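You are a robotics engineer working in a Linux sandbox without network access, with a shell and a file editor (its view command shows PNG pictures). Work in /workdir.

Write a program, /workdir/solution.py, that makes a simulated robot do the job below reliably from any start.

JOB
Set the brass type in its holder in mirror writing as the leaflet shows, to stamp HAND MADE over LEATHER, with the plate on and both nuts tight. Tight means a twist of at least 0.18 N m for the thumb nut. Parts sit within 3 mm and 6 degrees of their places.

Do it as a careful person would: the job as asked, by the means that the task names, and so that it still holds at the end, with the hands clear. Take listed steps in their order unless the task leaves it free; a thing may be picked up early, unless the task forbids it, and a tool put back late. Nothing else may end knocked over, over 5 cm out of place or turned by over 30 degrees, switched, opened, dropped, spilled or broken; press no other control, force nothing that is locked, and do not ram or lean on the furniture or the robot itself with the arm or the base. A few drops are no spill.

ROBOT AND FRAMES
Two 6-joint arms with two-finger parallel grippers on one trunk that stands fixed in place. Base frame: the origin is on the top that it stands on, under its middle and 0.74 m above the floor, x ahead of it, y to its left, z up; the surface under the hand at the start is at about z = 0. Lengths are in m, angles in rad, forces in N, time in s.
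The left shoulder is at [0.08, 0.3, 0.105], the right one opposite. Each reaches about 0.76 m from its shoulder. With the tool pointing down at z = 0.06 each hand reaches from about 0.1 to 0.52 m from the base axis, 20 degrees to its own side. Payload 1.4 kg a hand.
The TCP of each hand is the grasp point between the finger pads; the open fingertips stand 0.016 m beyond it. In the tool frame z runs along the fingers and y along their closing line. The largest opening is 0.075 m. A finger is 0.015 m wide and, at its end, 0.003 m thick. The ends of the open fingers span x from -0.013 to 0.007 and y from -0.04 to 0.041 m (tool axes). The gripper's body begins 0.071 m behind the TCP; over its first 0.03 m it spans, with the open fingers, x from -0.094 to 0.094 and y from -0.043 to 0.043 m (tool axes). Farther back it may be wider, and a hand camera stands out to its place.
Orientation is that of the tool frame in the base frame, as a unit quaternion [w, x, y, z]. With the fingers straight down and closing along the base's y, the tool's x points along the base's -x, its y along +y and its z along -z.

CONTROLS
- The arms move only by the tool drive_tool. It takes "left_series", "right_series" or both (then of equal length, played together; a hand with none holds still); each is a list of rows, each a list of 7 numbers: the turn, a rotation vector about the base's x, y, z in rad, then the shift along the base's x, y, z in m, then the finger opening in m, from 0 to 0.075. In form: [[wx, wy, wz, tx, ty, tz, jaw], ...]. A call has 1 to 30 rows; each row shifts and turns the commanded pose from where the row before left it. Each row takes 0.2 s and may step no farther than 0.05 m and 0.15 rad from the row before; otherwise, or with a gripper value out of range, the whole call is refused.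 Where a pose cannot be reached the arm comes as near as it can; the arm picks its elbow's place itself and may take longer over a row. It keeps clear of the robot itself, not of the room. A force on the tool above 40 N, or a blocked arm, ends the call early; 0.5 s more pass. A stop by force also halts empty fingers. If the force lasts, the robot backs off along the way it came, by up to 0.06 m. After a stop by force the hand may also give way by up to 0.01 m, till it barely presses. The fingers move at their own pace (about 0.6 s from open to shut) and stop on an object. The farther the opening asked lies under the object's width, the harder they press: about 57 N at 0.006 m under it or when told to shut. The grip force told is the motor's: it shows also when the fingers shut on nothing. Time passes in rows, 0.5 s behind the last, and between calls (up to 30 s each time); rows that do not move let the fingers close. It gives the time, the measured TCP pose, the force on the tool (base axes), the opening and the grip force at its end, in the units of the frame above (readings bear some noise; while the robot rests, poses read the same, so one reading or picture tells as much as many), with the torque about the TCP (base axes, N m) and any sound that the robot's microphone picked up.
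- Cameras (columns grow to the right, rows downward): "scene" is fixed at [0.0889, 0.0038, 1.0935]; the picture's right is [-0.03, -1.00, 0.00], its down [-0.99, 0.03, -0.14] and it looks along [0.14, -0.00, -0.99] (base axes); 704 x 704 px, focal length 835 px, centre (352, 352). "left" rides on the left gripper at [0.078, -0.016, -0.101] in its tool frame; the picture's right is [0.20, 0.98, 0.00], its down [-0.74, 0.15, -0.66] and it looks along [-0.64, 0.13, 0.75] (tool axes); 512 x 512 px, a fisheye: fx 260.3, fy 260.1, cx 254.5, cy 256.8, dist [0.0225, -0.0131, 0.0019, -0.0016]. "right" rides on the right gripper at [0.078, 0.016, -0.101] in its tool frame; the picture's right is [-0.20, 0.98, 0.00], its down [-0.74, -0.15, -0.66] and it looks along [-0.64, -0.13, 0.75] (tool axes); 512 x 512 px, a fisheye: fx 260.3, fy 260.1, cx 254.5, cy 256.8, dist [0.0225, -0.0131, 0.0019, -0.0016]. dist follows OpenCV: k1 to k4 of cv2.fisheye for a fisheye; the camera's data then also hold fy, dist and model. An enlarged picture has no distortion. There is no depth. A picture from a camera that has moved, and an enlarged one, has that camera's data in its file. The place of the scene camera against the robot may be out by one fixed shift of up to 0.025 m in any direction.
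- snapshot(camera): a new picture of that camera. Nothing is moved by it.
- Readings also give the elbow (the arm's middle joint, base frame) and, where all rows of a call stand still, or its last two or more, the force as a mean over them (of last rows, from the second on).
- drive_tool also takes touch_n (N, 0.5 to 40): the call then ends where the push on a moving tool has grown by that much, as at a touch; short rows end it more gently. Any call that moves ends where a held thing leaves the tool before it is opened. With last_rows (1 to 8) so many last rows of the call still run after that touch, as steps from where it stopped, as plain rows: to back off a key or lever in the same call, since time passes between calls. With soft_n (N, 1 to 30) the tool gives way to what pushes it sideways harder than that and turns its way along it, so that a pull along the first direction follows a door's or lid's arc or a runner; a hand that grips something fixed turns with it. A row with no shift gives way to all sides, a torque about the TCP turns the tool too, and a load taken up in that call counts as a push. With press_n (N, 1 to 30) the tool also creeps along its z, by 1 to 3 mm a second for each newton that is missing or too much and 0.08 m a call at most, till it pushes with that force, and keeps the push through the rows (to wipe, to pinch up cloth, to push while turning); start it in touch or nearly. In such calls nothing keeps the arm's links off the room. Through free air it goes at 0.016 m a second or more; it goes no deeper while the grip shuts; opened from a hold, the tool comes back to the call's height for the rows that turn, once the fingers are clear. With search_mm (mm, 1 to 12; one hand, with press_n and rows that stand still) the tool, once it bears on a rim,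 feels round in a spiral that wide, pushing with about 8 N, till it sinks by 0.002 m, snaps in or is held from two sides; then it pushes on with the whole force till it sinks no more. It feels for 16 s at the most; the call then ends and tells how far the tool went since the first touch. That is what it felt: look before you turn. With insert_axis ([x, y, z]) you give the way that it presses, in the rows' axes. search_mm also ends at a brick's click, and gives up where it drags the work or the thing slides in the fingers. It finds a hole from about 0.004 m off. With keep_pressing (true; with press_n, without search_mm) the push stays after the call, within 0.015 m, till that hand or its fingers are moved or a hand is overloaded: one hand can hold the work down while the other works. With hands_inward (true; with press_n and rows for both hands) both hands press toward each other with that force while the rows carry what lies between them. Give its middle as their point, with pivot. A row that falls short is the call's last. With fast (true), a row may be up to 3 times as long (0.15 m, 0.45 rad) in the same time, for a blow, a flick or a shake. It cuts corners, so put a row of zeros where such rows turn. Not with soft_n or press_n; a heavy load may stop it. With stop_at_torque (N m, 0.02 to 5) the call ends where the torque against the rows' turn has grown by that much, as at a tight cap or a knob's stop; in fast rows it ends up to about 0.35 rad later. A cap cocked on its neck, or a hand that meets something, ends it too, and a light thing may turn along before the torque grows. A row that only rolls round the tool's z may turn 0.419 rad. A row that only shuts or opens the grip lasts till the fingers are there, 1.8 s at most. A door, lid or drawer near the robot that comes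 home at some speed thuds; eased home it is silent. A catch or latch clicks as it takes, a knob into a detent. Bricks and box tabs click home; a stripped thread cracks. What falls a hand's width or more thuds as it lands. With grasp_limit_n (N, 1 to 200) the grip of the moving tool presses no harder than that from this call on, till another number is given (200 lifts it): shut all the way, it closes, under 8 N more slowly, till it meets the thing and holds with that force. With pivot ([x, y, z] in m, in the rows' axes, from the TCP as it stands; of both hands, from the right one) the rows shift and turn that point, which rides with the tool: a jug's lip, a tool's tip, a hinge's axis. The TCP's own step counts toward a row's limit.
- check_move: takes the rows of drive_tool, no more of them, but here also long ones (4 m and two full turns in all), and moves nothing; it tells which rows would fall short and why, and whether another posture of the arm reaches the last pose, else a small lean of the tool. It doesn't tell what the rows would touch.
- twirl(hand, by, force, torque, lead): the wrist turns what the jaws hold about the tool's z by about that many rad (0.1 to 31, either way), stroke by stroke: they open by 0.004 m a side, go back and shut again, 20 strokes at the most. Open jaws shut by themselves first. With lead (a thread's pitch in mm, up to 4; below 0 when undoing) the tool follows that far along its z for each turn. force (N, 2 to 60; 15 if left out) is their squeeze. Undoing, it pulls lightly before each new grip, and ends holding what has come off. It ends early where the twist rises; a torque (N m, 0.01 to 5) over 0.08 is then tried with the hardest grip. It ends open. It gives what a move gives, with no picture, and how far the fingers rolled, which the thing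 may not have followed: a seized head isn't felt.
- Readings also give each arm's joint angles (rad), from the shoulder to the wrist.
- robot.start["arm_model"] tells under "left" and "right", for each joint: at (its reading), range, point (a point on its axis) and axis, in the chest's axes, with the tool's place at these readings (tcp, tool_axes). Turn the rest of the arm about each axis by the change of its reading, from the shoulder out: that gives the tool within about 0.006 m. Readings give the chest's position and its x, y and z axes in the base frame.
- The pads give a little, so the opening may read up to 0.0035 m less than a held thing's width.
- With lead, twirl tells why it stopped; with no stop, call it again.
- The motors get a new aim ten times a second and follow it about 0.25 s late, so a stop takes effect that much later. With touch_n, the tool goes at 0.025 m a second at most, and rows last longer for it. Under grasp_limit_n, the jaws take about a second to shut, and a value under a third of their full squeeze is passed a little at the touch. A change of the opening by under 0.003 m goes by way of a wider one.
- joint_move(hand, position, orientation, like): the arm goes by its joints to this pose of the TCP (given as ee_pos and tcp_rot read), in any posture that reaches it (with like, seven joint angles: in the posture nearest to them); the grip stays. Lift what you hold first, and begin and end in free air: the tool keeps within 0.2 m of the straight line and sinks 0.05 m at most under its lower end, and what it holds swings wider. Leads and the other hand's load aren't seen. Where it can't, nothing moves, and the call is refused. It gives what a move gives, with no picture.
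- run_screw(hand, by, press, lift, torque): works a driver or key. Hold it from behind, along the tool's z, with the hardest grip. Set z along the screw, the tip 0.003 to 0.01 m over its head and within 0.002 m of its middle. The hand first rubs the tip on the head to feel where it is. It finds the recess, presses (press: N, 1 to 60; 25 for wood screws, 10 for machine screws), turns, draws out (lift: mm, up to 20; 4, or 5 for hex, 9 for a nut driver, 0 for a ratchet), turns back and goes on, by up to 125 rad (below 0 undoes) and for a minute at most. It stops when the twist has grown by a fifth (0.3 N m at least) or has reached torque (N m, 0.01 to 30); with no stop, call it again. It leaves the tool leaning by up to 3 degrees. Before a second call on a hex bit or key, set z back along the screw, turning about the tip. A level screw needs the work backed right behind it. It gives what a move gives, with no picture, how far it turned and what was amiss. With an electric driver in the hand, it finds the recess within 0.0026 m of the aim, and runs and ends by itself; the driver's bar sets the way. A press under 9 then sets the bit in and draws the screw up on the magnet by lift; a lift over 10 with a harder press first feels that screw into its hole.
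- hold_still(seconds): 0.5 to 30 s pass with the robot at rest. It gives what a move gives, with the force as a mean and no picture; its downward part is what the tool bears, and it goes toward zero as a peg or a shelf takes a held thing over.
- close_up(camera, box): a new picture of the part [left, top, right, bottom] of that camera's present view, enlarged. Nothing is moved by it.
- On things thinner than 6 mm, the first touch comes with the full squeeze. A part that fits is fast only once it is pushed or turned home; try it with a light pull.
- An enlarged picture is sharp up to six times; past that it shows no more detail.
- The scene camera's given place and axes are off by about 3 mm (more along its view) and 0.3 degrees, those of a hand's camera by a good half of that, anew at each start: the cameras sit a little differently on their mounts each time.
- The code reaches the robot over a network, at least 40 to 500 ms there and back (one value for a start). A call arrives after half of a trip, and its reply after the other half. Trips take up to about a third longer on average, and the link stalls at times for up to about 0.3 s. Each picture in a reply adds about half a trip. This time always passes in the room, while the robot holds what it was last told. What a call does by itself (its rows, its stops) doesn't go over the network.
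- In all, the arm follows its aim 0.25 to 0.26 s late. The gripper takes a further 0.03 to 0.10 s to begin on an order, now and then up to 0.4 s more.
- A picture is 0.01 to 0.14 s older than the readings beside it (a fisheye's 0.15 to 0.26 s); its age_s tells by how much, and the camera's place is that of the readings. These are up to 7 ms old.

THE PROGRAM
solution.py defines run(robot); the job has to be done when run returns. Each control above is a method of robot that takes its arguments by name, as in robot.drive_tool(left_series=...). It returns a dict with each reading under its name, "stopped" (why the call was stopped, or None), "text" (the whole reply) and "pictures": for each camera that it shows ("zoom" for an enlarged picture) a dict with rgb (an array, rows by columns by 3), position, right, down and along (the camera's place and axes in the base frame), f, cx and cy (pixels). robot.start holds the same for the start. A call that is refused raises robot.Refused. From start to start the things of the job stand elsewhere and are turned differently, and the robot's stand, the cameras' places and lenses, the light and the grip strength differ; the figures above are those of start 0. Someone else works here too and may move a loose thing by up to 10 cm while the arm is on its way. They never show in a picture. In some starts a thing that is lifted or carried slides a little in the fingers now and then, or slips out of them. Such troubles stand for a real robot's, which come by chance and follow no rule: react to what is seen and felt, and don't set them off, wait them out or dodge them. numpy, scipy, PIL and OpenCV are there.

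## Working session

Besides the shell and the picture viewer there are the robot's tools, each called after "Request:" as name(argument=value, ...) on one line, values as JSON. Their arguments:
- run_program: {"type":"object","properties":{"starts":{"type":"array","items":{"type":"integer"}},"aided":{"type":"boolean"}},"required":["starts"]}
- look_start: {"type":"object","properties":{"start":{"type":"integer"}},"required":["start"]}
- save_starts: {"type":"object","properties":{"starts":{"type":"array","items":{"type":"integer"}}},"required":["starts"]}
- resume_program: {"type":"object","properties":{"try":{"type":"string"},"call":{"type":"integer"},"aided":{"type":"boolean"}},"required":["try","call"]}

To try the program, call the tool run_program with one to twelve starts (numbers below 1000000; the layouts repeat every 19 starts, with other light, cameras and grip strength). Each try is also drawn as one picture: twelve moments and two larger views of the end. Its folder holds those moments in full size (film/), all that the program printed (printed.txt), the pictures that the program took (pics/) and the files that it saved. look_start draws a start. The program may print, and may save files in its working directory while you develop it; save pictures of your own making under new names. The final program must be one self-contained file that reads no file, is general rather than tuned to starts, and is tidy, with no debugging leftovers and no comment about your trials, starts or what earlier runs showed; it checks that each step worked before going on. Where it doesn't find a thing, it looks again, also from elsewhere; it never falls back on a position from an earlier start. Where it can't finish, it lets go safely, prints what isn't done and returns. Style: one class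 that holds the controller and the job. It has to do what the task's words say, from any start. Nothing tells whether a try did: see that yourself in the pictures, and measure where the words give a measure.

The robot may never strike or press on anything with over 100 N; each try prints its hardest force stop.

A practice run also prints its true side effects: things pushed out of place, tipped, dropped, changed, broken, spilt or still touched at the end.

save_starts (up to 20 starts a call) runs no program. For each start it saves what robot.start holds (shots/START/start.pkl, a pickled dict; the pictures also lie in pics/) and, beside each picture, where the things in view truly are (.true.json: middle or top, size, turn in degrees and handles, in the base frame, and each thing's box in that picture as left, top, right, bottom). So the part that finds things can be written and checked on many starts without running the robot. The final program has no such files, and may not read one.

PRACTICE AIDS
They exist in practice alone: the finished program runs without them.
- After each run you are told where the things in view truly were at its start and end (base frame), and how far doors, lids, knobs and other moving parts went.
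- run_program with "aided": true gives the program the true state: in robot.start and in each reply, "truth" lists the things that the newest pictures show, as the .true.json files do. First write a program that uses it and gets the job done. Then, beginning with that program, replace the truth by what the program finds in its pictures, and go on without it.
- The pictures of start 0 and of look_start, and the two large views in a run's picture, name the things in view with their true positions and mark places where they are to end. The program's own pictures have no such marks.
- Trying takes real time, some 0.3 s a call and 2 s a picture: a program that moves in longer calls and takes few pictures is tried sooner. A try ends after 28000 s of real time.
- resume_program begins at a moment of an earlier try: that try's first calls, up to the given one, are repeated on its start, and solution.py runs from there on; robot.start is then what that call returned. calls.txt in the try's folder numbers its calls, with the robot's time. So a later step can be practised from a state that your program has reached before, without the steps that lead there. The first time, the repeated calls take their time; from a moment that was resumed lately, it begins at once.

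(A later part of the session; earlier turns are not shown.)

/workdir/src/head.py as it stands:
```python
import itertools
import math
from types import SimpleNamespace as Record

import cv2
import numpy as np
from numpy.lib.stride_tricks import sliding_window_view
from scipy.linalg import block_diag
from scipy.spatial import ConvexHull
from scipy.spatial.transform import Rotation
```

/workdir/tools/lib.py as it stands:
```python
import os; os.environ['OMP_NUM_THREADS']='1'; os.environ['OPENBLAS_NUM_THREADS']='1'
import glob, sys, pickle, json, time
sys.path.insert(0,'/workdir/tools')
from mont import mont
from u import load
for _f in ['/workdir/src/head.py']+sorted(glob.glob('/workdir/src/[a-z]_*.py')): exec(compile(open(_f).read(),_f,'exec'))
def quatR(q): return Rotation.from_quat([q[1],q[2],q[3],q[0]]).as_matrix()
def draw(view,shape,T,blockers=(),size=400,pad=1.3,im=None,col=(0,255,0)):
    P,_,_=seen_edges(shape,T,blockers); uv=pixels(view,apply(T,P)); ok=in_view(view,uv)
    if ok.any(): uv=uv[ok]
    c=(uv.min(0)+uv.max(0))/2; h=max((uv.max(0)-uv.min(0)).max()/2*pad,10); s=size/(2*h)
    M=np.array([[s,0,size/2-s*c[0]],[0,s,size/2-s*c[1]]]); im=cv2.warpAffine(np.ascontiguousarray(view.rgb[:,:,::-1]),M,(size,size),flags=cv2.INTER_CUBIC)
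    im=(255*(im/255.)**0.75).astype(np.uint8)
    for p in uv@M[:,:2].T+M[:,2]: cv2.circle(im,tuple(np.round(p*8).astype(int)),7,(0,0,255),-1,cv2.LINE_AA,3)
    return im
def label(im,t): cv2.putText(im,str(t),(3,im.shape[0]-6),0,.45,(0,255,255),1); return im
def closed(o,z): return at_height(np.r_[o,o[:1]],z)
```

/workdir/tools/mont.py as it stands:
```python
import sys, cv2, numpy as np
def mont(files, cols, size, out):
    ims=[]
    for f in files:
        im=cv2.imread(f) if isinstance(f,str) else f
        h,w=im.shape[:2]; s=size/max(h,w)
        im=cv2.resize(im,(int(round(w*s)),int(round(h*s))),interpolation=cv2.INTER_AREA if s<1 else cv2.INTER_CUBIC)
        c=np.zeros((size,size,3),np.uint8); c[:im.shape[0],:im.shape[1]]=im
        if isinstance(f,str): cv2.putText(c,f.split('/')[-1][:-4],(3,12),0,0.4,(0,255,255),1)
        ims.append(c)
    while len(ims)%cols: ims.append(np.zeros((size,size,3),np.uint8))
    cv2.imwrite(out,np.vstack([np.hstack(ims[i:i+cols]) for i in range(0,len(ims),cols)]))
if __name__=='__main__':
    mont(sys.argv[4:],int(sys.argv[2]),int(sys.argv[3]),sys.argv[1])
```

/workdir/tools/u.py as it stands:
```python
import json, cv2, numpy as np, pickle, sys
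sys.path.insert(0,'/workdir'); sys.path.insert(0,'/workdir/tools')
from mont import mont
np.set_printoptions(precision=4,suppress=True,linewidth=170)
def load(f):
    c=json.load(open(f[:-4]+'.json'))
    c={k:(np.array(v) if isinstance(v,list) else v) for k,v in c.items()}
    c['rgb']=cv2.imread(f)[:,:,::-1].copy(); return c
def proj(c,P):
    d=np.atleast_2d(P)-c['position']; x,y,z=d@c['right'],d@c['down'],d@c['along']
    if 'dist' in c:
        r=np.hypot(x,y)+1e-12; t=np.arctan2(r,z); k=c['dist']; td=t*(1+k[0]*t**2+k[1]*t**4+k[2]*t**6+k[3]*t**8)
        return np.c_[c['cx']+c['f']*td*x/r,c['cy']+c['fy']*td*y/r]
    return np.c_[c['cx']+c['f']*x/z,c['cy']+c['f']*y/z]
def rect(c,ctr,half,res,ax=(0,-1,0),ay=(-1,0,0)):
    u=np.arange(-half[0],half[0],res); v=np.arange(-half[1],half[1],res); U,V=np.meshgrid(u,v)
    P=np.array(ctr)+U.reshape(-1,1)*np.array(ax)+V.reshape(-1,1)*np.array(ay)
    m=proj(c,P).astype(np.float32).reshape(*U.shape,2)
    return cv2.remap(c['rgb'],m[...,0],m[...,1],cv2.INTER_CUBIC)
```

Request:
run_program(starts=[0,1,2,3,4,5,6,7,8,9], aided=true)

```text
start 0: the program ran to its end; ended at 9 s after 12 calls; force stops 0; side effects: none; picture: runs/007_start0/film.png
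truly, at the start (base frame, m): type holder middle [0.305, -0.095, 0.027], turned -90.0 degrees; letter h type middle [0.206, -0.302, 0.009], turned -84.0 degrees; letter a type middle [0.423, -0.41, 0.025], turned 125.0 degrees; letter n type middle [0.219, -0.185, 0.013], turned -98.0 degrees; letter d type middle [0.189, 0.197, 0.013], turned 55.0 degrees; letter m type middle [0.208, -0.219, 0.013], turned -113.0 degrees; letter a type middle [0.375, 0.244, 0.025], turned 95.0 degrees; letter d type middle [0.293, 0.236, 0.025], turned 101.0 degrees; letter e type middle [0.372, 0.019, 0.025], turned -70.0 degrees; diamond type middle [0.502, 0.209, 0.013], turned 98.0 degrees; letter l type middle [0.518, -0.022, 0.008], turned -137.0 degrees; letter e type middle [0.2, -0.34, 0.013], turned -3.0 degrees; letter a type middle [0.183, 0.001, 0.013], turned -1.0 degrees; letter t type middle [0.369, -0.03, 0.025], turned -155.0 degrees; letter e type middle [0.373, -0.071, 0.025], turned -125.0 degrees; letter r type middle [0.498, 0.142, 0.013], turned -67.0 degrees
truly, at the end (base frame, m): type holder middle [0.305, -0.095, 0.027], turned -90.0 degrees; letter h type middle [0.206, -0.302, 0.009], turned -84.0 degrees; letter a type middle [0.423, -0.41, 0.025], turned 125.0 degrees; letter n type middle [0.219, -0.185, 0.013], turned -98.0 degrees; letter d type middle [0.189, 0.197, 0.013], turned 55.0 degrees; letter m type middle [0.208, -0.219, 0.013], turned -113.0 degrees; letter a type middle [0.375, 0.244, 0.025], turned 95.0 degrees; letter d type middle [0.293, 0.236, 0.025], turned 101.0 degrees; letter e type middle [0.372, 0.019, 0.025], turned -70.0 degrees; diamond type middle [0.502, 0.209, 0.013], turned 98.0 degrees; letter l type middle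 [0.518, -0.022, 0.008], turned -137.0 degrees; letter e type middle [0.2, -0.34, 0.013], turned -3.0 degrees; letter a type middle [0.183, 0.001, 0.013], turned -1.0 degrees; letter t type middle [0.369, -0.03, 0.025], turned -155.0 degrees; letter h type middle [0.513, -0.407, 0.008], turned -61.0 degrees; letter e type middle [0.373, -0.071, 0.025], turned -125.0 degrees

start 1: the program ran to its end; ended at 9 s after 12 calls; force stops 0; side effects: none; picture: runs/007_start1/film.png
truly, at the start (base frame, m): type holder middle [0.255, 0.055, 0.027], turned -90.0 degrees; letter h type middle [0.356, -0.11, 0.025], turned 149.0 degrees; letter a type middle [0.355, -0.277, 0.025], turned 28.0 degrees; letter n type middle [0.47, 0.367, 0.008], turned 13.0 degrees; letter d type middle [0.262, 0.229, 0.025], turned 63.0 degrees; letter m type middle [0.313, 0.441, 0.013], turned 59.0 degrees; letter a type middle [0.39, 0.308, 0.025], turned -96.0 degrees; letter d type middle [0.378, 0.439, 0.009], turned 38.0 degrees; letter e type middle [0.152, 0.095, 0.009], turned 75.0 degrees; diamond type middle [0.456, 0.184, 0.013], turned -78.0 degrees; letter l type middle [0.447, -0.098, 0.013], turned -153.0 degrees; letter e type middle [0.16, 0.007, 0.008], turned -162.0 degrees; letter a type middle [0.221, -0.189, 0.025], turned -168.0 degrees; letter t type middle [0.212, -0.222, 0.025], turned -99.0 degrees; letter h type middle [0.159, -0.051, 0.008], turned 145.0 degrees; letter e type middle [0.463, -0.24, 0.013], turned -153.0 degrees
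truly, at the end (base frame, m): type holder middle [0.255, 0.055, 0.027], turned -90.0 degrees; letter h type middle [0.356, -0.11, 0.025], turned 149.0 degrees; letter a type middle [0.355, -0.277, 0.025], turned 28.0 degrees; letter n type middle [0.47, 0.367, 0.008], turned 13.0 degrees; letter d type middle [0.262, 0.229, 0.025], turned 63.0 degrees; letter m type middle [0.313, 0.441, 0.013], turned 59.0 degrees; letter a type middle [0.39, 0.308, 0.025], turned -96.0 degrees; letter d type middle [0.378, 0.439, 0.009], turned 38.0 degrees; letter e type middle [0.152, 0.095, 0.009], turned 75.0 degrees; diamond type middle [0.456, 0.184, 0.013], turned -78.0 degrees; letter l type middle [0.447, -0.098, 0.013], turned -153.0 degrees; letter e type middle [0.16, 0.007, 0.008], turned -162.0 degrees; letter a type middle [0.221, -0.189, 0.025], turned -168.0 degrees; letter t type middle [0.212, -0.222, 0.025], turned -99.0 degrees; letter h type middle [0.159, -0.051, 0.008], turned 145.0 degrees; letter e type middle [0.463, -0.24, 0.013], turned -153.0 degrees

start 2: the program ran to its end; ended at 6 s after 12 calls; force stops 0; side effects: none; picture: runs/007_start2/film.png
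truly, at the start (base frame, m): type holder middle [0.305, 0.005, 0.027], turned -90.0 degrees; letter h type middle [0.262, -0.278, 0.025], turned 162.0 degrees; letter a type middle [0.242, -0.068, 0.025], turned -29.0 degrees; letter n type middle [0.51, 0.067, 0.009], turned 114.0 degrees; letter d type middle [0.446, 0.263, 0.025], turned -12.0 degrees; letter m type middle [0.42, 0.374, 0.013], turned -166.0 degrees; letter a type middle [0.223, 0.221, 0.009], turned -158.0 degrees; letter d type middle [0.523, 0.304, 0.008], turned -165.0 degrees; letter e type middle [0.185, 0.15, 0.013], turned -175.0 degrees; diamond type middle [0.214, 0.331, 0.013], turned -107.0 degrees; letter l type middle [0.447, -0.196, 0.025], turned 131.0 degrees; letter e type middle [0.215, -0.195, 0.013], turned -19.0 degrees; letter a type middle [0.204, -0.238, 0.013], turned -177.0 degrees; letter t type middle [0.506, -0.228, 0.013], turned -109.0 degrees; letter h type middle [0.345, -0.369, 0.013], turned 36.0 degrees; letter e type middle [0.187, -0.125, 0.013], turned 77.0 degrees
truly, at the end (base frame, m): type holder middle [0.305, 0.005, 0.027], turned -90.0 degrees; letter h type middle [0.262, -0.278, 0.025], turned 162.0 degrees; letter a type middle [0.242, -0.068, 0.025], turned -29.0 degrees; letter n type middle [0.51, 0.067, 0.009], turned 114.0 degrees; letter d type middle [0.446, 0.263, 0.025], turned -12.0 degrees; letter m type middle [0.42, 0.374, 0.013], turned -166.0 degrees; letter a type middle [0.223, 0.221, 0.009], turned -158.0 degrees; letter d type middle [0.523, 0.304, 0.008], turned -165.0 degrees; letter e type middle [0.185, 0.15, 0.013], turned -175.0 degrees; diamond type middle [0.214, 0.331, 0.013], turned -107.0 degrees; letter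 l type middle [0.447, -0.196, 0.025], turned 131.0 degrees; letter e type middle [0.215, -0.195, 0.013], turned -19.0 degrees; letter a type middle [0.204, -0.238, 0.013], turned -177.0 degrees; letter t type middle [0.506, -0.228, 0.013], turned -109.0 degrees; letter h type middle [0.345, -0.369, 0.013], turned 36.0 degrees; letter e type middle [0.187, -0.125, 0.013], turned 77.0 degrees

start 3: the program ran to its end; ended at 11 s after 12 calls; force stops 0; side effects: none; picture: runs/007_start3/film.png
truly, at the start (base frame, m): type holder middle [0.205, -0.145, 0.027], turned -90.0 degrees; letter h type middle [0.272, -0.239, 0.025], turned 10.0 degrees; letter a type middle [0.138, -0.297, 0.025], turned 87.0 degrees; letter n type middle [0.08, 0.082, 0.013], turned -131.0 degrees; letter d type middle [0.402, -0.022, 0.013], turned -45.0 degrees; letter m type middle [0.331, 0.14, 0.025], turned -67.0 degrees; letter a type middle [0.3, 0.184, 0.025], turned 18.0 degrees; letter d type middle [0.115, -0.039, 0.013], turned -120.0 degrees; letter e type middle [0.102, -0.092, 0.009], turned -57.0 degrees; diamond type middle [0.399, 0.029, 0.013], turned -10.0 degrees; letter l type middle [0.415, -0.442, 0.009], turned -73.0 degrees; letter e type middle [0.107, -0.468, 0.013], turned 28.0 degrees; letter a type middle [0.269, -0.16, 0.025], turned -61.0 degrees; letter t type middle [0.405, -0.355, 0.013], turned 140.0 degrees; letter h type middle [0.211, -0.425, 0.025], turned -61.0 degrees; letter e type middle [0.355, -0.447, 0.025], turned 151.0 degrees
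truly, at the end (base frame, m): type holder middle [0.205, -0.145, 0.027], turned -90.0 degrees; letter h type middle [0.272, -0.239, 0.025], turned 10.0 degrees; letter a type middle [0.138, -0.297, 0.025], turned 87.0 degrees; letter n type middle [0.08, 0.082, 0.013], turned -131.0 degrees; letter d type middle [0.402, -0.022, 0.013], turned -45.0 degrees; letter m type middle [0.331, 0.14, 0.025], turned -67.0 degrees; letter a type middle [0.3, 0.184, 0.025], turned 18.0 degrees; letter d type middle [0.115, -0.039, 0.013], turned -120.0 degrees; letter e type middle [0.102, -0.092, 0.009], turned -57.0 degrees; diamond type middle [0.399, 0.029, 0.013], turned -10.0 degrees; letter l type middle [0.415, -0.442, 0.009], turned -73.0 degrees; letter a type middle [0.269, -0.16, 0.025], turned -61.0 degrees; letter t type middle [0.405, -0.355, 0.013], turned 140.0 degrees; letter h type middle [0.211, -0.425, 0.025], turned -61.0 degrees; letter e type middle [0.355, -0.447, 0.025], turned 151.0 degrees; letter r type middle [0.106, 0.058, 0.009], turned 107.0 degrees

start 4: the program ran to its end; ended at 6 s after 12 calls; force stops 0; side effects: none; picture: runs/007_start4/film.png
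truly, at the start (base frame, m): type holder middle [0.305, -0.095, 0.027], turned -90.0 degrees; letter h type middle [0.501, -0.242, 0.013], turned 164.0 degrees; letter a type middle [0.386, -0.331, 0.025], turned -21.0 degrees; letter n type middle [0.222, -0.115, 0.013], turned -8.0 degrees; letter d type middle [0.526, 0.099, 0.008], turned 3.0 degrees; letter m type middle [0.302, 0.191, 0.025], turned 50.0 degrees; letter a type middle [0.246, 0.289, 0.008], turned 72.0 degrees; letter d type middle [0.244, 0.196, 0.025], turned 152.0 degrees; letter e type middle [0.423, 0.172, 0.025], turned -122.0 degrees; diamond type middle [0.511, -0.025, 0.008], turned 158.0 degrees; letter l type middle [0.462, -0.444, 0.025], turned 30.0 degrees; letter e type middle [0.244, -0.077, 0.025], turned -24.0 degrees; letter a type middle [0.479, -0.365, 0.025], turned 163.0 degrees; letter t type middle [0.508, -0.145, 0.013], turned 87.0 degrees; letter h type middle [0.417, -0.411, 0.025], turned -55.0 degrees; letter e type middle [0.178, -0.302, 0.013], turned 13.0 degrees
truly, at the end (base frame, m): type holder middle [0.305, -0.095, 0.027], turned -90.0 degrees; letter h type middle [0.501, -0.242, 0.013], turned 164.0 degrees; letter a type middle [0.386, -0.331, 0.025], turned -21.0 degrees; letter n type middle [0.222, -0.115, 0.013], turned -8.0 degrees; letter d type middle [0.526, 0.099, 0.008], turned 3.0 degrees; letter m type middle [0.302, 0.191, 0.025], turned 50.0 degrees; letter a type middle [0.246, 0.289, 0.008], turned 72.0 degrees; letter d type middle [0.244, 0.196, 0.025], turned 152.0 degrees; letter e type middle [0.423, 0.172, 0.025], turned -122.0 degrees; diamond type middle [0.511, -0.025, 0.008], turned 158.0 degrees; letter l type middle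 [0.462, -0.444, 0.025], turned 30.0 degrees; letter e type middle [0.244, -0.077, 0.025], turned -24.0 degrees; letter a type middle [0.479, -0.365, 0.025], turned 163.0 degrees; letter t type middle [0.508, -0.145, 0.013], turned 87.0 degrees; letter h type middle [0.417, -0.411, 0.025], turned -55.0 degrees; letter e type middle [0.178, -0.302, 0.013], turned 13.0 degrees

start 5: the program ran to its end; ended at 8 s after 12 calls; force stops 0; side effects: none; picture: runs/007_start5/film.png
truly, at the start (base frame, m): type holder middle [0.305, -0.045, 0.027], turned -90.0 degrees; letter h type middle [0.474, -0.375, 0.025], turned 83.0 degrees; letter a type middle [0.206, -0.213, 0.009], turned -62.0 degrees; letter n type middle [0.419, 0.187, 0.025], turned 116.0 degrees; letter d type middle [0.246, 0.028, 0.025], turned -59.0 degrees; letter m type middle [0.504, -0.127, 0.013], turned 98.0 degrees; letter a type middle [0.399, 0.285, 0.025], turned 38.0 degrees; letter d type middle [0.48, 0.22, 0.025], turned -121.0 degrees; letter e type middle [0.365, -0.126, 0.025], turned -86.0 degrees; diamond type middle [0.188, 0.182, 0.013], turned 88.0 degrees; letter l type middle [0.267, -0.261, 0.025], turned -53.0 degrees; letter e type middle [0.439, -0.342, 0.025], turned 7.0 degrees; letter a type middle [0.365, 0.083, 0.025], turned -145.0 degrees; letter t type middle [0.497, -0.072, 0.013], turned -105.0 degrees; letter h type middle [0.273, -0.356, 0.025], turned -7.0 degrees; letter e type middle [0.224, -0.256, 0.013], turned 10.0 degrees
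truly, at the end (base frame, m): type holder middle [0.305, -0.045, 0.027], turned -90.0 degrees; letter h type middle [0.474, -0.375, 0.025], turned 83.0 degrees; letter a type middle [0.206, -0.213, 0.009], turned -62.0 degrees; letter n type middle [0.419, 0.187, 0.025], turned 116.0 degrees; letter d type middle [0.246, 0.028, 0.025], turned -59.0 degrees; letter m type middle [0.504, -0.127, 0.013], turned 98.0 degrees; letter a type middle [0.399, 0.285, 0.025], turned 38.0 degrees; letter d type middle [0.48, 0.22, 0.025], turned -121.0 degrees; letter e type middle [0.365, -0.126, 0.025], turned -86.0 degrees; diamond type middle [0.188, 0.182, 0.013], turned 88.0 degrees; letter l type middle [0.267, -0.261, 0.025], turned -53.0 degrees; letter e type middle [0.439, -0.342, 0.025], turned 7.0 degrees; letter a type middle [0.365, 0.083, 0.025], turned -145.0 degrees; letter t type middle [0.497, -0.072, 0.013], turned -105.0 degrees; letter h type middle [0.273, -0.356, 0.025], turned -7.0 degrees; letter e type middle [0.224, -0.256, 0.013], turned 10.0 degrees

start 6: the program ran to its end; ended at 8 s after 12 calls; force stops 0; side effects: none; picture: runs/007_start6/film.png
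truly, at the start (base frame, m): type holder middle [0.255, 0.005, 0.027], turned -90.0 degrees; letter a type middle [0.475, -0.229, 0.008], turned -86.0 degrees; letter n type middle [0.32, 0.02, 0.025], turned 36.0 degrees; letter d type middle [0.324, 0.262, 0.025], turned -48.0 degrees; letter m type middle [0.191, 0.219, 0.025], turned -164.0 degrees; letter a type middle [0.325, 0.338, 0.025], turned 108.0 degrees; letter d type middle [0.135, 0.013, 0.013], turned -173.0 degrees; letter e type middle [0.199, -0.052, 0.025], turned 162.0 degrees; diamond type middle [0.487, 0.244, 0.013], turned 107.0 degrees; letter l type middle [0.318, 0.076, 0.025], turned 37.0 degrees; letter e type middle [0.204, -0.228, 0.025], turned -95.0 degrees; letter a type middle [0.4, -0.289, 0.025], turned 25.0 degrees; letter t type middle [0.201, -0.27, 0.025], turned -50.0 degrees; letter h type middle [0.454, -0.139, 0.013], turned 102.0 degrees; letter e type middle [0.354, -0.227, 0.025], turned 25.0 degrees; letter r type middle [0.134, 0.199, 0.013], turned 116.0 degrees
truly, at the end (base frame, m): type holder middle [0.255, 0.005, 0.027], turned -90.0 degrees; letter h type middle [0.164, -0.343, 0.013], turned -21.0 degrees; letter a type middle [0.475, -0.229, 0.008], turned -86.0 degrees; letter n type middle [0.32, 0.02, 0.025], turned 36.0 degrees; letter d type middle [0.324, 0.262, 0.025], turned -48.0 degrees; letter m type middle [0.191, 0.219, 0.025], turned -164.0 degrees; letter a type middle [0.325, 0.338, 0.025], turned 108.0 degrees; letter d type middle [0.135, 0.013, 0.013], turned -173.0 degrees; letter e type middle [0.199, -0.052, 0.025], turned 162.0 degrees; diamond type middle [0.487, 0.244, 0.013], turned 107.0 degrees; letter l type middle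 [0.318, 0.076, 0.025], turned 37.0 degrees; letter e type middle [0.204, -0.228, 0.025], turned -95.0 degrees; letter a type middle [0.4, -0.289, 0.025], turned 25.0 degrees; letter t type middle [0.201, -0.27, 0.025], turned -50.0 degrees; letter h type middle [0.454, -0.139, 0.013], turned 102.0 degrees; letter e type middle [0.354, -0.227, 0.025], turned 25.0 degrees

start 7: the program ran to its end; ended at 8 s after 12 calls; force stops 0; side effects: none; picture: runs/007_start7/film.png
truly, at the start (base frame, m): type holder middle [0.218, -0.051, 0.025], turned 71.0 degrees; letter h type middle [0.221, -0.23, 0.013], turned -147.0 degrees; letter a type middle [0.518, -0.114, 0.008], turned 37.0 degrees; letter n type middle [0.332, 0.134, 0.025], turned 180.0 degrees; letter d type middle [0.246, 0.347, 0.025], turned 66.0 degrees; letter m type middle [0.519, 0.255, 0.013], turned 123.0 degrees; letter a type middle [0.364, 0.351, 0.025], turned 177.0 degrees; letter d type middle [0.365, 0.136, 0.025], turned -85.0 degrees; letter e type middle [0.357, 0.269, 0.025], turned 97.0 degrees; diamond type middle [0.217, 0.297, 0.013], turned 27.0 degrees; letter l type middle [0.279, -0.268, 0.025], turned -14.0 degrees; letter e type middle [0.433, -0.236, 0.025], turned -62.0 degrees; letter a type middle [0.394, -0.326, 0.025], turned -41.0 degrees; letter t type middle [0.38, 0.07, 0.025], turned 65.0 degrees; letter h type middle [0.185, -0.296, 0.013], turned 42.0 degrees; letter e type middle [0.198, -0.275, 0.009], turned 75.0 degrees
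truly, at the end (base frame, m): type holder middle [0.218, -0.051, 0.025], turned 71.0 degrees; letter h type middle [0.221, -0.23, 0.013], turned -147.0 degrees; letter a type middle [0.518, -0.114, 0.008], turned 37.0 degrees; letter n type middle [0.332, 0.134, 0.025], turned 180.0 degrees; letter d type middle [0.246, 0.347, 0.025], turned 66.0 degrees; letter m type middle [0.519, 0.255, 0.013], turned 123.0 degrees; letter a type middle [0.364, 0.351, 0.025], turned 177.0 degrees; letter d type middle [0.365, 0.136, 0.025], turned -85.0 degrees; letter e type middle [0.357, 0.269, 0.025], turned 97.0 degrees; diamond type middle [0.217, 0.297, 0.013], turned 27.0 degrees; letter l type middle [0.279, -0.268, 0.025], turned -14.0 degrees; letter e type middle [0.433, -0.236, 0.025], turned -62.0 degrees; letter a type middle [0.394, -0.326, 0.025], turned -41.0 degrees; letter t type middle [0.38, 0.07, 0.025], turned 65.0 degrees; letter h type middle [0.185, -0.296, 0.013], turned 42.0 degrees; letter e type middle [0.198, -0.275, 0.009], turned 75.0 degrees

start 8: the program ran to its end; ended at 6 s after 12 calls; force stops 0; side effects: none; picture: runs/007_start8/film.png
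truly, at the start (base frame, m): type holder middle [0.305, 0.005, 0.027], turned -90.0 degrees; letter h type middle [0.407, -0.368, 0.008], turned -112.0 degrees; letter a type middle [0.243, -0.026, 0.025], turned -88.0 degrees; letter n type middle [0.501, 0.312, 0.013], turned -55.0 degrees; letter d type middle [0.542, 0.259, 0.013], turned -55.0 degrees; letter m type middle [0.497, 0.219, 0.009], turned 160.0 degrees; letter a type middle [0.176, 0.19, 0.013], turned -102.0 degrees; letter d type middle [0.442, 0.313, 0.025], turned 59.0 degrees; letter e type middle [0.205, 0.12, 0.013], turned 66.0 degrees; diamond type middle [0.268, 0.333, 0.025], turned 101.0 degrees; letter l type middle [0.517, -0.074, 0.008], turned 144.0 degrees; letter e type middle [0.222, -0.306, 0.013], turned -136.0 degrees; letter a type middle [0.25, -0.265, 0.025], turned 103.0 degrees; letter t type middle [0.517, -0.273, 0.009], turned 71.0 degrees; letter h type middle [0.237, -0.136, 0.025], turned 85.0 degrees; letter e type middle [0.213, -0.231, 0.013], turned 46.0 degrees
truly, at the end (base frame, m): type holder middle [0.305, 0.005, 0.027], turned -90.0 degrees; letter h type middle [0.407, -0.368, 0.008], turned -112.0 degrees; letter a type middle [0.243, -0.026, 0.025], turned -88.0 degrees; letter n type middle [0.501, 0.312, 0.013], turned -55.0 degrees; letter d type middle [0.542, 0.259, 0.013], turned -55.0 degrees; letter m type middle [0.497, 0.219, 0.009], turned 160.0 degrees; letter a type middle [0.176, 0.19, 0.013], turned -102.0 degrees; letter d type middle [0.442, 0.313, 0.025], turned 59.0 degrees; letter e type middle [0.205, 0.12, 0.013], turned 66.0 degrees; diamond type middle [0.268, 0.333, 0.025], turned 101.0 degrees; letter l type middle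 [0.517, -0.074, 0.008], turned 144.0 degrees; letter e type middle [0.222, -0.306, 0.013], turned -136.0 degrees; letter a type middle [0.25, -0.265, 0.025], turned 103.0 degrees; letter t type middle [0.517, -0.273, 0.009], turned 71.0 degrees; letter h type middle [0.237, -0.136, 0.025], turned 85.0 degrees; letter e type middle [0.213, -0.231, 0.013], turned 46.0 degrees

start 9: the program ran to its end; ended at 6 s after 12 calls; force stops 0; side effects: none; picture: runs/007_start9/film.png
truly, at the start (base frame, m): type holder middle [0.305, -0.045, 0.027], turned -90.0 degrees; letter h type middle [0.214, -0.075, 0.013], turned -149.0 degrees; letter a type middle [0.297, -0.368, 0.025], turned -147.0 degrees; letter n type middle [0.205, 0.027, 0.013], turned 47.0 degrees; letter d type middle [0.377, -0.059, 0.025], turned 56.0 degrees; letter m type middle [0.218, -0.164, 0.013], turned 134.0 degrees; letter a type middle [0.28, 0.143, 0.025], turned 73.0 degrees; letter d type middle [0.404, 0.289, 0.025], turned 158.0 degrees; letter e type middle [0.196, 0.247, 0.009], turned 73.0 degrees; diamond type middle [0.245, 0.093, 0.025], turned 20.0 degrees; letter l type middle [0.372, -0.167, 0.025], turned 102.0 degrees; letter e type middle [0.389, -0.353, 0.025], turned 154.0 degrees; letter a type middle [0.373, -0.125, 0.025], turned 155.0 degrees; letter t type middle [0.294, -0.271, 0.025], turned 144.0 degrees; letter h type middle [0.324, -0.33, 0.025], turned -78.0 degrees; letter e type middle [0.511, -0.084, 0.013], turned 9.0 degrees
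truly, at the end (base frame, m): type holder middle [0.305, -0.045, 0.027], turned -90.0 degrees; letter h type middle [0.214, -0.075, 0.013], turned -149.0 degrees; letter a type middle [0.297, -0.368, 0.025], turned -147.0 degrees; letter n type middle [0.205, 0.027, 0.013], turned 47.0 degrees; letter d type middle [0.377, -0.059, 0.025], turned 56.0 degrees; letter m type middle [0.218, -0.164, 0.013], turned 134.0 degrees; letter a type middle [0.28, 0.143, 0.025], turned 73.0 degrees; letter d type middle [0.404, 0.289, 0.025], turned 158.0 degrees; letter e type middle [0.196, 0.247, 0.009], turned 73.0 degrees; diamond type middle [0.245, 0.093, 0.025], turned 20.0 degrees; letter l type middle [0.372, -0.167, 0.025], turned 102.0 degrees; letter e type middle [0.389, -0.353, 0.025], turned 154.0 degrees; letter a type middle [0.373, -0.125, 0.025], turned 155.0 degrees; letter t type middle [0.294, -0.271, 0.025], turned 144.0 degrees; letter h type middle [0.324, -0.33, 0.025], turned -78.0 degrees; letter e type middle [0.511, -0.084, 0.013], turned 9.0 degrees
```

Request:
run_program(starts=[10,12,13,15,16,18], aided=true)

```text
start 10: the program ran to its end; ended at 6 s after 12 calls; force stops 0; side effects: none; picture: runs/008_start10/film.png
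truly, at the start (base frame, m): type holder middle [0.305, -0.145, 0.027], turned -90.0 degrees; letter h type middle [0.268, -0.48, 0.025], turned 107.0 degrees; letter a type middle [0.212, -0.442, 0.013], turned -170.0 degrees; letter n type middle [0.446, 0.104, 0.025], turned 32.0 degrees; letter d type middle [0.234, 0.231, 0.013], turned -49.0 degrees; letter m type middle [0.479, 0.049, 0.025], turned -156.0 degrees; letter a type middle [0.527, 0.103, 0.013], turned -68.0 degrees; letter d type middle [0.184, 0.003, 0.013], turned -101.0 degrees; letter e type middle [0.201, -0.217, 0.013], turned -173.0 degrees; diamond type middle [0.34, 0.204, 0.025], turned 26.0 degrees; letter l type middle [0.181, -0.15, 0.013], turned 19.0 degrees; letter e type middle [0.239, -0.192, 0.025], turned 26.0 degrees; letter a type middle [0.393, -0.39, 0.025], turned 107.0 degrees; letter t type middle [0.378, -0.174, 0.025], turned -71.0 degrees; letter h type middle [0.515, -0.426, 0.013], turned 5.0 degrees; letter e type middle [0.446, -0.45, 0.025], turned 90.0 degrees
truly, at the end (base frame, m): type holder middle [0.305, -0.145, 0.027], turned -90.0 degrees; letter h type middle [0.268, -0.48, 0.025], turned 107.0 degrees; letter a type middle [0.212, -0.442, 0.013], turned -170.0 degrees; letter n type middle [0.446, 0.104, 0.025], turned 32.0 degrees; letter d type middle [0.234, 0.231, 0.013], turned -49.0 degrees; letter m type middle [0.479, 0.049, 0.025], turned -156.0 degrees; letter a type middle [0.527, 0.103, 0.013], turned -68.0 degrees; letter d type middle [0.184, 0.003, 0.013], turned -101.0 degrees; letter e type middle [0.201, -0.217, 0.013], turned -173.0 degrees; diamond type middle [0.34, 0.204, 0.025], turned 26.0 degrees; letter l type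 middle [0.181, -0.15, 0.013], turned 19.0 degrees; letter e type middle [0.239, -0.192, 0.025], turned 26.0 degrees; letter a type middle [0.393, -0.39, 0.025], turned 107.0 degrees; letter t type middle [0.378, -0.174, 0.025], turned -71.0 degrees; letter h type middle [0.515, -0.426, 0.013], turned 5.0 degrees; letter e type middle [0.446, -0.45, 0.025], turned 90.0 degrees

start 12: the program ran to its end; ended at 5 s after 12 calls; force stops 0; side effects: none; picture: runs/008_start12/film.png
truly, at the start (base frame, m): type holder middle [0.33, -0.18, 0.027], turned 94.0 degrees; letter a type middle [0.269, -0.486, 0.025], turned 88.0 degrees; letter n type middle [0.456, 0.189, 0.025], turned 108.0 degrees; letter d type middle [0.293, 0.179, 0.025], turned -33.0 degrees; letter m type middle [0.404, 0.169, 0.025], turned -23.0 degrees; letter a type middle [0.416, 0.119, 0.025], turned -125.0 degrees; letter d type middle [0.317, 0.222, 0.013], turned -92.0 degrees; letter e type middle [0.249, 0.075, 0.025], turned 113.0 degrees; diamond type middle [0.516, 0.11, 0.008], turned -173.0 degrees; letter l type middle [0.527, -0.395, 0.013], turned -54.0 degrees; letter e type middle [0.205, -0.415, 0.013], turned -79.0 degrees; letter a type middle [0.197, -0.006, 0.013], turned -60.0 degrees; letter t type middle [0.218, -0.305, 0.009], turned 107.0 degrees; letter h type middle [0.436, -0.339, 0.025], turned -89.0 degrees; letter e type middle [0.187, -0.335, 0.013], turned 167.0 degrees; letter r type middle [0.195, -0.089, 0.013], turned 55.0 degrees
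truly, at the end (base frame, m): type holder middle [0.33, -0.18, 0.027], turned 94.0 degrees; letter a type middle [0.269, -0.486, 0.025], turned 88.0 degrees; letter n type middle [0.456, 0.189, 0.025], turned 108.0 degrees; letter d type middle [0.293, 0.179, 0.025], turned -33.0 degrees; letter m type middle [0.404, 0.169, 0.025], turned -23.0 degrees; letter a type middle [0.416, 0.119, 0.025], turned -125.0 degrees; letter d type middle [0.317, 0.222, 0.013], turned -92.0 degrees; letter e type middle [0.249, 0.075, 0.025], turned 113.0 degrees; diamond type middle [0.516, 0.11, 0.008], turned -173.0 degrees; letter l type middle [0.527, -0.395, 0.013], turned -54.0 degrees; letter e type middle [0.205, -0.415, 0.013], turned -79.0 degrees; letter a type middle [0.197, -0.006, 0.013], turned -60.0 degrees; letter t type middle [0.218, -0.305, 0.009], turned 107.0 degrees; letter h type middle [0.436, -0.339, 0.025], turned -89.0 degrees; letter e type middle [0.187, -0.335, 0.013], turned 167.0 degrees; letter r type middle [0.195, -0.089, 0.013], turned 55.0 degrees

start 13: the program ran to its end; ended at 5 s after 12 calls; force stops 0; side effects: none; picture: runs/008_start13/film.png
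truly, at the start (base frame, m): type holder middle [0.189, 0.029, 0.024], turned -40.0 degrees; letter h type middle [0.28, -0.25, 0.025], turned -90.0 degrees; letter a type middle [0.279, -0.124, 0.025], turned 44.0 degrees; letter n type middle [0.365, -0.041, 0.025], turned -177.0 degrees; letter d type middle [0.485, 0.289, 0.025], turned -107.0 degrees; letter m type middle [0.525, 0.11, 0.008], turned 141.0 degrees; letter a type middle [0.397, 0.373, 0.008], turned -86.0 degrees; letter d type middle [0.358, 0.101, 0.025], turned 0.0 degrees; letter e type middle [0.447, 0.152, 0.025], turned -113.0 degrees; diamond type middle [0.278, 0.305, 0.025], turned 62.0 degrees; letter l type middle [0.446, -0.175, 0.025], turned -53.0 degrees; letter e type middle [0.384, -0.276, 0.025], turned -10.0 degrees; letter a type middle [0.355, -0.189, 0.025], turned -148.0 degrees; letter t type middle [0.439, -0.351, 0.025], turned -71.0 degrees; letter h type middle [0.192, -0.158, 0.013], turned 98.0 degrees; letter e type middle [0.265, -0.285, 0.025], turned 1.0 degrees
truly, at the end (base frame, m): type holder middle [0.189, 0.029, 0.024], turned -40.0 degrees; letter h type middle [0.28, -0.25, 0.025], turned -90.0 degrees; letter a type middle [0.279, -0.124, 0.025], turned 44.0 degrees; letter n type middle [0.365, -0.041, 0.025], turned -177.0 degrees; letter d type middle [0.485, 0.289, 0.025], turned -107.0 degrees; letter m type middle [0.525, 0.11, 0.008], turned 141.0 degrees; letter a type middle [0.397, 0.373, 0.008], turned -86.0 degrees; letter d type middle [0.358, 0.101, 0.025], turned 0.0 degrees; letter e type middle [0.447, 0.152, 0.025], turned -113.0 degrees; diamond type middle [0.278, 0.305, 0.025], turned 62.0 degrees; letter l type middle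 [0.446, -0.175, 0.025], turned -53.0 degrees; letter e type middle [0.384, -0.276, 0.025], turned -10.0 degrees; letter a type middle [0.355, -0.189, 0.025], turned -148.0 degrees; letter t type middle [0.439, -0.351, 0.025], turned -71.0 degrees; letter h type middle [0.192, -0.158, 0.013], turned 98.0 degrees; letter e type middle [0.265, -0.285, 0.025], turned 1.0 degrees

start 15: the program ran to its end; ended at 7 s after 12 calls; force stops 0; side effects: none; picture: runs/008_start15/film.png
truly, at the start (base frame, m): type holder middle [0.141, 0.055, 0.015], turned 92.0 degrees; letter h type middle [0.125, -0.181, 0.013], turned -123.0 degrees; letter a type middle [0.329, -0.191, 0.025], turned 171.0 degrees; letter n type middle [0.244, 0.262, 0.025], turned 159.0 degrees; letter d type middle [0.42, 0.272, 0.025], turned 142.0 degrees; letter m type middle [0.215, -0.161, 0.025], turned -155.0 degrees; letter a type middle [0.233, -0.061, 0.025], turned -177.0 degrees; letter d type middle [0.172, 0.279, 0.013], turned 74.0 degrees; letter e type middle [0.173, 0.23, 0.013], turned -102.0 degrees; diamond type middle [0.332, -0.083, 0.025], turned 160.0 degrees; letter l type middle [0.226, 0.08, 0.025], turned -54.0 degrees; letter e type middle [0.33, 0.063, 0.025], turned -53.0 degrees; letter a type middle [0.219, -0.391, 0.025], turned 114.0 degrees; letter t type middle [0.462, -0.331, 0.013], turned -94.0 degrees; letter h type middle [0.248, -0.217, 0.025], turned 137.0 degrees; letter e type middle [0.465, -0.251, 0.008], turned -16.0 degrees
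truly, at the end (base frame, m): type holder middle [0.141, 0.055, 0.015], turned 92.0 degrees; letter h type middle [0.125, -0.181, 0.013], turned -123.0 degrees; letter a type middle [0.329, -0.191, 0.025], turned 171.0 degrees; letter n type middle [0.244, 0.262, 0.025], turned 159.0 degrees; letter d type middle [0.42, 0.272, 0.025], turned 142.0 degrees; letter m type middle [0.215, -0.161, 0.025], turned -155.0 degrees; letter a type middle [0.233, -0.061, 0.025], turned -177.0 degrees; letter d type middle [0.172, 0.279, 0.013], turned 74.0 degrees; letter e type middle [0.173, 0.23, 0.013], turned -102.0 degrees; diamond type middle [0.332, -0.083, 0.025], turned 160.0 degrees; letter l type middle [0.226, 0.08, 0.025], turned -54.0 degrees; letter e type middle [0.33, 0.063, 0.025], turned -53.0 degrees; letter a type middle [0.219, -0.391, 0.025], turned 114.0 degrees; letter t type middle [0.462, -0.331, 0.013], turned -94.0 degrees; letter h type middle [0.248, -0.217, 0.025], turned 137.0 degrees; letter e type middle [0.465, -0.251, 0.008], turned -16.0 degrees

start 16: the program ran to its end; ended at 7 s after 12 calls; force stops 0; side effects: none; picture: runs/008_start16/film.png
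truly, at the start (base frame, m): type holder middle [0.305, 0.105, 0.027], turned -90.0 degrees; letter h type middle [0.211, 0.022, 0.013], turned -72.0 degrees; letter a type middle [0.531, -0.161, 0.013], turned -162.0 degrees; letter n type middle [0.379, 0.1, 0.025], turned -56.0 degrees; letter d type middle [0.507, 0.221, 0.013], turned 73.0 degrees; letter m type middle [0.266, 0.367, 0.025], turned -18.0 degrees; letter a type middle [0.344, 0.478, 0.013], turned -76.0 degrees; letter d type middle [0.508, 0.038, 0.013], turned 159.0 degrees; letter e type middle [0.517, 0.17, 0.009], turned -73.0 degrees; diamond type middle [0.25, 0.412, 0.025], turned 57.0 degrees; letter l type middle [0.506, 0.084, 0.013], turned -79.0 degrees; letter e type middle [0.214, -0.104, 0.013], turned 171.0 degrees; letter a type middle [0.412, -0.147, 0.025], turned -159.0 degrees; letter t type middle [0.218, 0.156, 0.013], turned -140.0 degrees; letter h type middle [0.509, -0.177, 0.008], turned 58.0 degrees; letter e type middle [0.419, -0.062, 0.025], turned -118.0 degrees
truly, at the end (base frame, m): type holder middle [0.305, 0.105, 0.027], turned -90.0 degrees; letter h type middle [0.211, 0.022, 0.013], turned -72.0 degrees; letter a type middle [0.531, -0.161, 0.013], turned -162.0 degrees; letter n type middle [0.379, 0.1, 0.025], turned -56.0 degrees; letter d type middle [0.507, 0.221, 0.013], turned 73.0 degrees; letter m type middle [0.266, 0.367, 0.025], turned -18.0 degrees; letter a type middle [0.344, 0.478, 0.013], turned -76.0 degrees; letter d type middle [0.508, 0.038, 0.013], turned 159.0 degrees; letter e type middle [0.517, 0.17, 0.009], turned -73.0 degrees; diamond type middle [0.25, 0.412, 0.025], turned 57.0 degrees; letter l type middle [0.506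, 0.084, 0.013], turned -79.0 degrees; letter e type middle [0.214, -0.104, 0.013], turned 171.0 degrees; letter a type middle [0.412, -0.147, 0.025], turned -159.0 degrees; letter t type middle [0.218, 0.156, 0.013], turned -140.0 degrees; letter h type middle [0.509, -0.177, 0.008], turned 58.0 degrees; letter e type middle [0.419, -0.062, 0.025], turned -118.0 degrees

start 18: the program ran to its end; ended at 8 s after 12 calls; force stops 0; side effects: none; picture: runs/008_start18/film.png
truly, at the start (base frame, m): type holder middle [0.305, -0.195, 0.027], turned -90.0 degrees; letter h type middle [0.503, -0.193, 0.013], turned -162.0 degrees; letter a type middle [0.39, -0.533, 0.025], turned 84.0 degrees; letter n type middle [0.256, -0.016, 0.025], turned -64.0 degrees; letter d type middle [0.262, 0.193, 0.013], turned -40.0 degrees; letter m type middle [0.185, -0.073, 0.013], turned -113.0 degrees; letter a type middle [0.439, 0.087, 0.025], turned -90.0 degrees; letter d type middle [0.217, -0.025, 0.013], turned 36.0 degrees; letter e type middle [0.205, -0.223, 0.008], turned 125.0 degrees; diamond type middle [0.451, 0.125, 0.025], turned 66.0 degrees; letter l type middle [0.512, -0.322, 0.013], turned 178.0 degrees; letter e type middle [0.176, -0.461, 0.013], turned -31.0 degrees; letter a type middle [0.208, -0.41, 0.013], turned -146.0 degrees; letter t type middle [0.372, -0.364, 0.025], turned -108.0 degrees; letter h type middle [0.193, -0.327, 0.013], turned -173.0 degrees; letter e type middle [0.448, -0.537, 0.025], turned 112.0 degrees
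truly, at the end (base frame, m): type holder middle [0.305, -0.195, 0.027], turned -90.0 degrees; letter h type middle [0.503, -0.193, 0.013], turned -162.0 degrees; letter a type middle [0.39, -0.533, 0.025], turned 84.0 degrees; letter n type middle [0.256, -0.016, 0.025], turned -64.0 degrees; letter d type middle [0.262, 0.193, 0.013], turned -40.0 degrees; letter m type middle [0.185, -0.073, 0.013], turned -113.0 degrees; letter a type middle [0.439, 0.087, 0.025], turned -90.0 degrees; letter d type middle [0.217, -0.025, 0.013], turned 36.0 degrees; letter e type middle [0.205, -0.223, 0.008], turned 125.0 degrees; diamond type middle [0.451, 0.125, 0.025], turned 66.0 degrees; letter l type middle [0.512, -0.322, 0.013], turned 178.0 degrees; letter e type middle [0.176, -0.461, 0.013], turned -31.0 degrees; letter a type middle [0.208, -0.41, 0.013], turned -146.0 degrees; letter t type middle [0.372, -0.364, 0.025], turned -108.0 degrees; letter h type middle [0.193, -0.327, 0.013], turned -173.0 degrees; letter e type middle [0.448, -0.537, 0.025], turned 112.0 degrees
```

```bash
cd /workdir
python3 - <<'EOF'
import sys; sys.path.insert(0,'/workdir/tools')
from lib import *
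L={int(f.split('start')[1].split('/')[0]):pickle.load(open(f,'rb')) for f in glob.glob('runs/00[78]_start*/log.pkl')}
print(L[0]['zoomreply']['text'][:600]); print(list(L[0]['zoomreply'])); print(L[0]['park']['text'][:1200])
mont([label(np.ascontiguousarray(L[s]['snap']['pictures']['scene']['rgb'][:,:,::-1]),s) for s in (1,3,4,7,10,12,13,18)],4,450,'/tmp/a.png')
EOF
```

```text
2.95 times; it has an f, cx and cy of its own
['stopped', 'text', '2.95 times; it has an f, cx and cy of its own', 'truth']
time_s: 4.0
left_ee_pos: [-0.025, 0.6604, 0.1189]
left_tcp_rot: [-0.091, 0.775, -0.614, -0.116]
left_contact_force: [0.4, 0.1, 0.0]
left_torque: [0.0, 0.0, 0.01]
left_grip_width: 0.0749
left_finger_force: 0.0
left_joint angles: [-1.801, 0.267, 0.0, 1.536, 1.042, 1.573, 0.0]
left_elbow: [0.0393, 0.387, 0.3599]
right_ee_pos: [-0.0248, -0.6594, 0.1187]
right_tcp_rot: [0.091, 0.775, 0.615, -0.116]
right_contact_force: [-0.6, -2.4, 0.9]
right_torque: [0.04, -0.02, 0.0]
right_grip_width: 0.0749
right_finger_force: 0.1
right_joint angles: [-1.803, 0.267, 0.0, 1.538, 1.044, 1.573, -0.002]
right_elbow: [0.04, -0.3871, 0.36]
left joints allow a turn about the tool's z of: [2.094, -2.094]
right joints allow a turn about the tool's z of: [2.094, -2.094]
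chest position: [0.0, -0.0001, 0.1049]
chest axes: [[1.0, 0.0, 0.0], [0.0, 1.0, 0.0], [0.0, 0.0, 1.0]]
```

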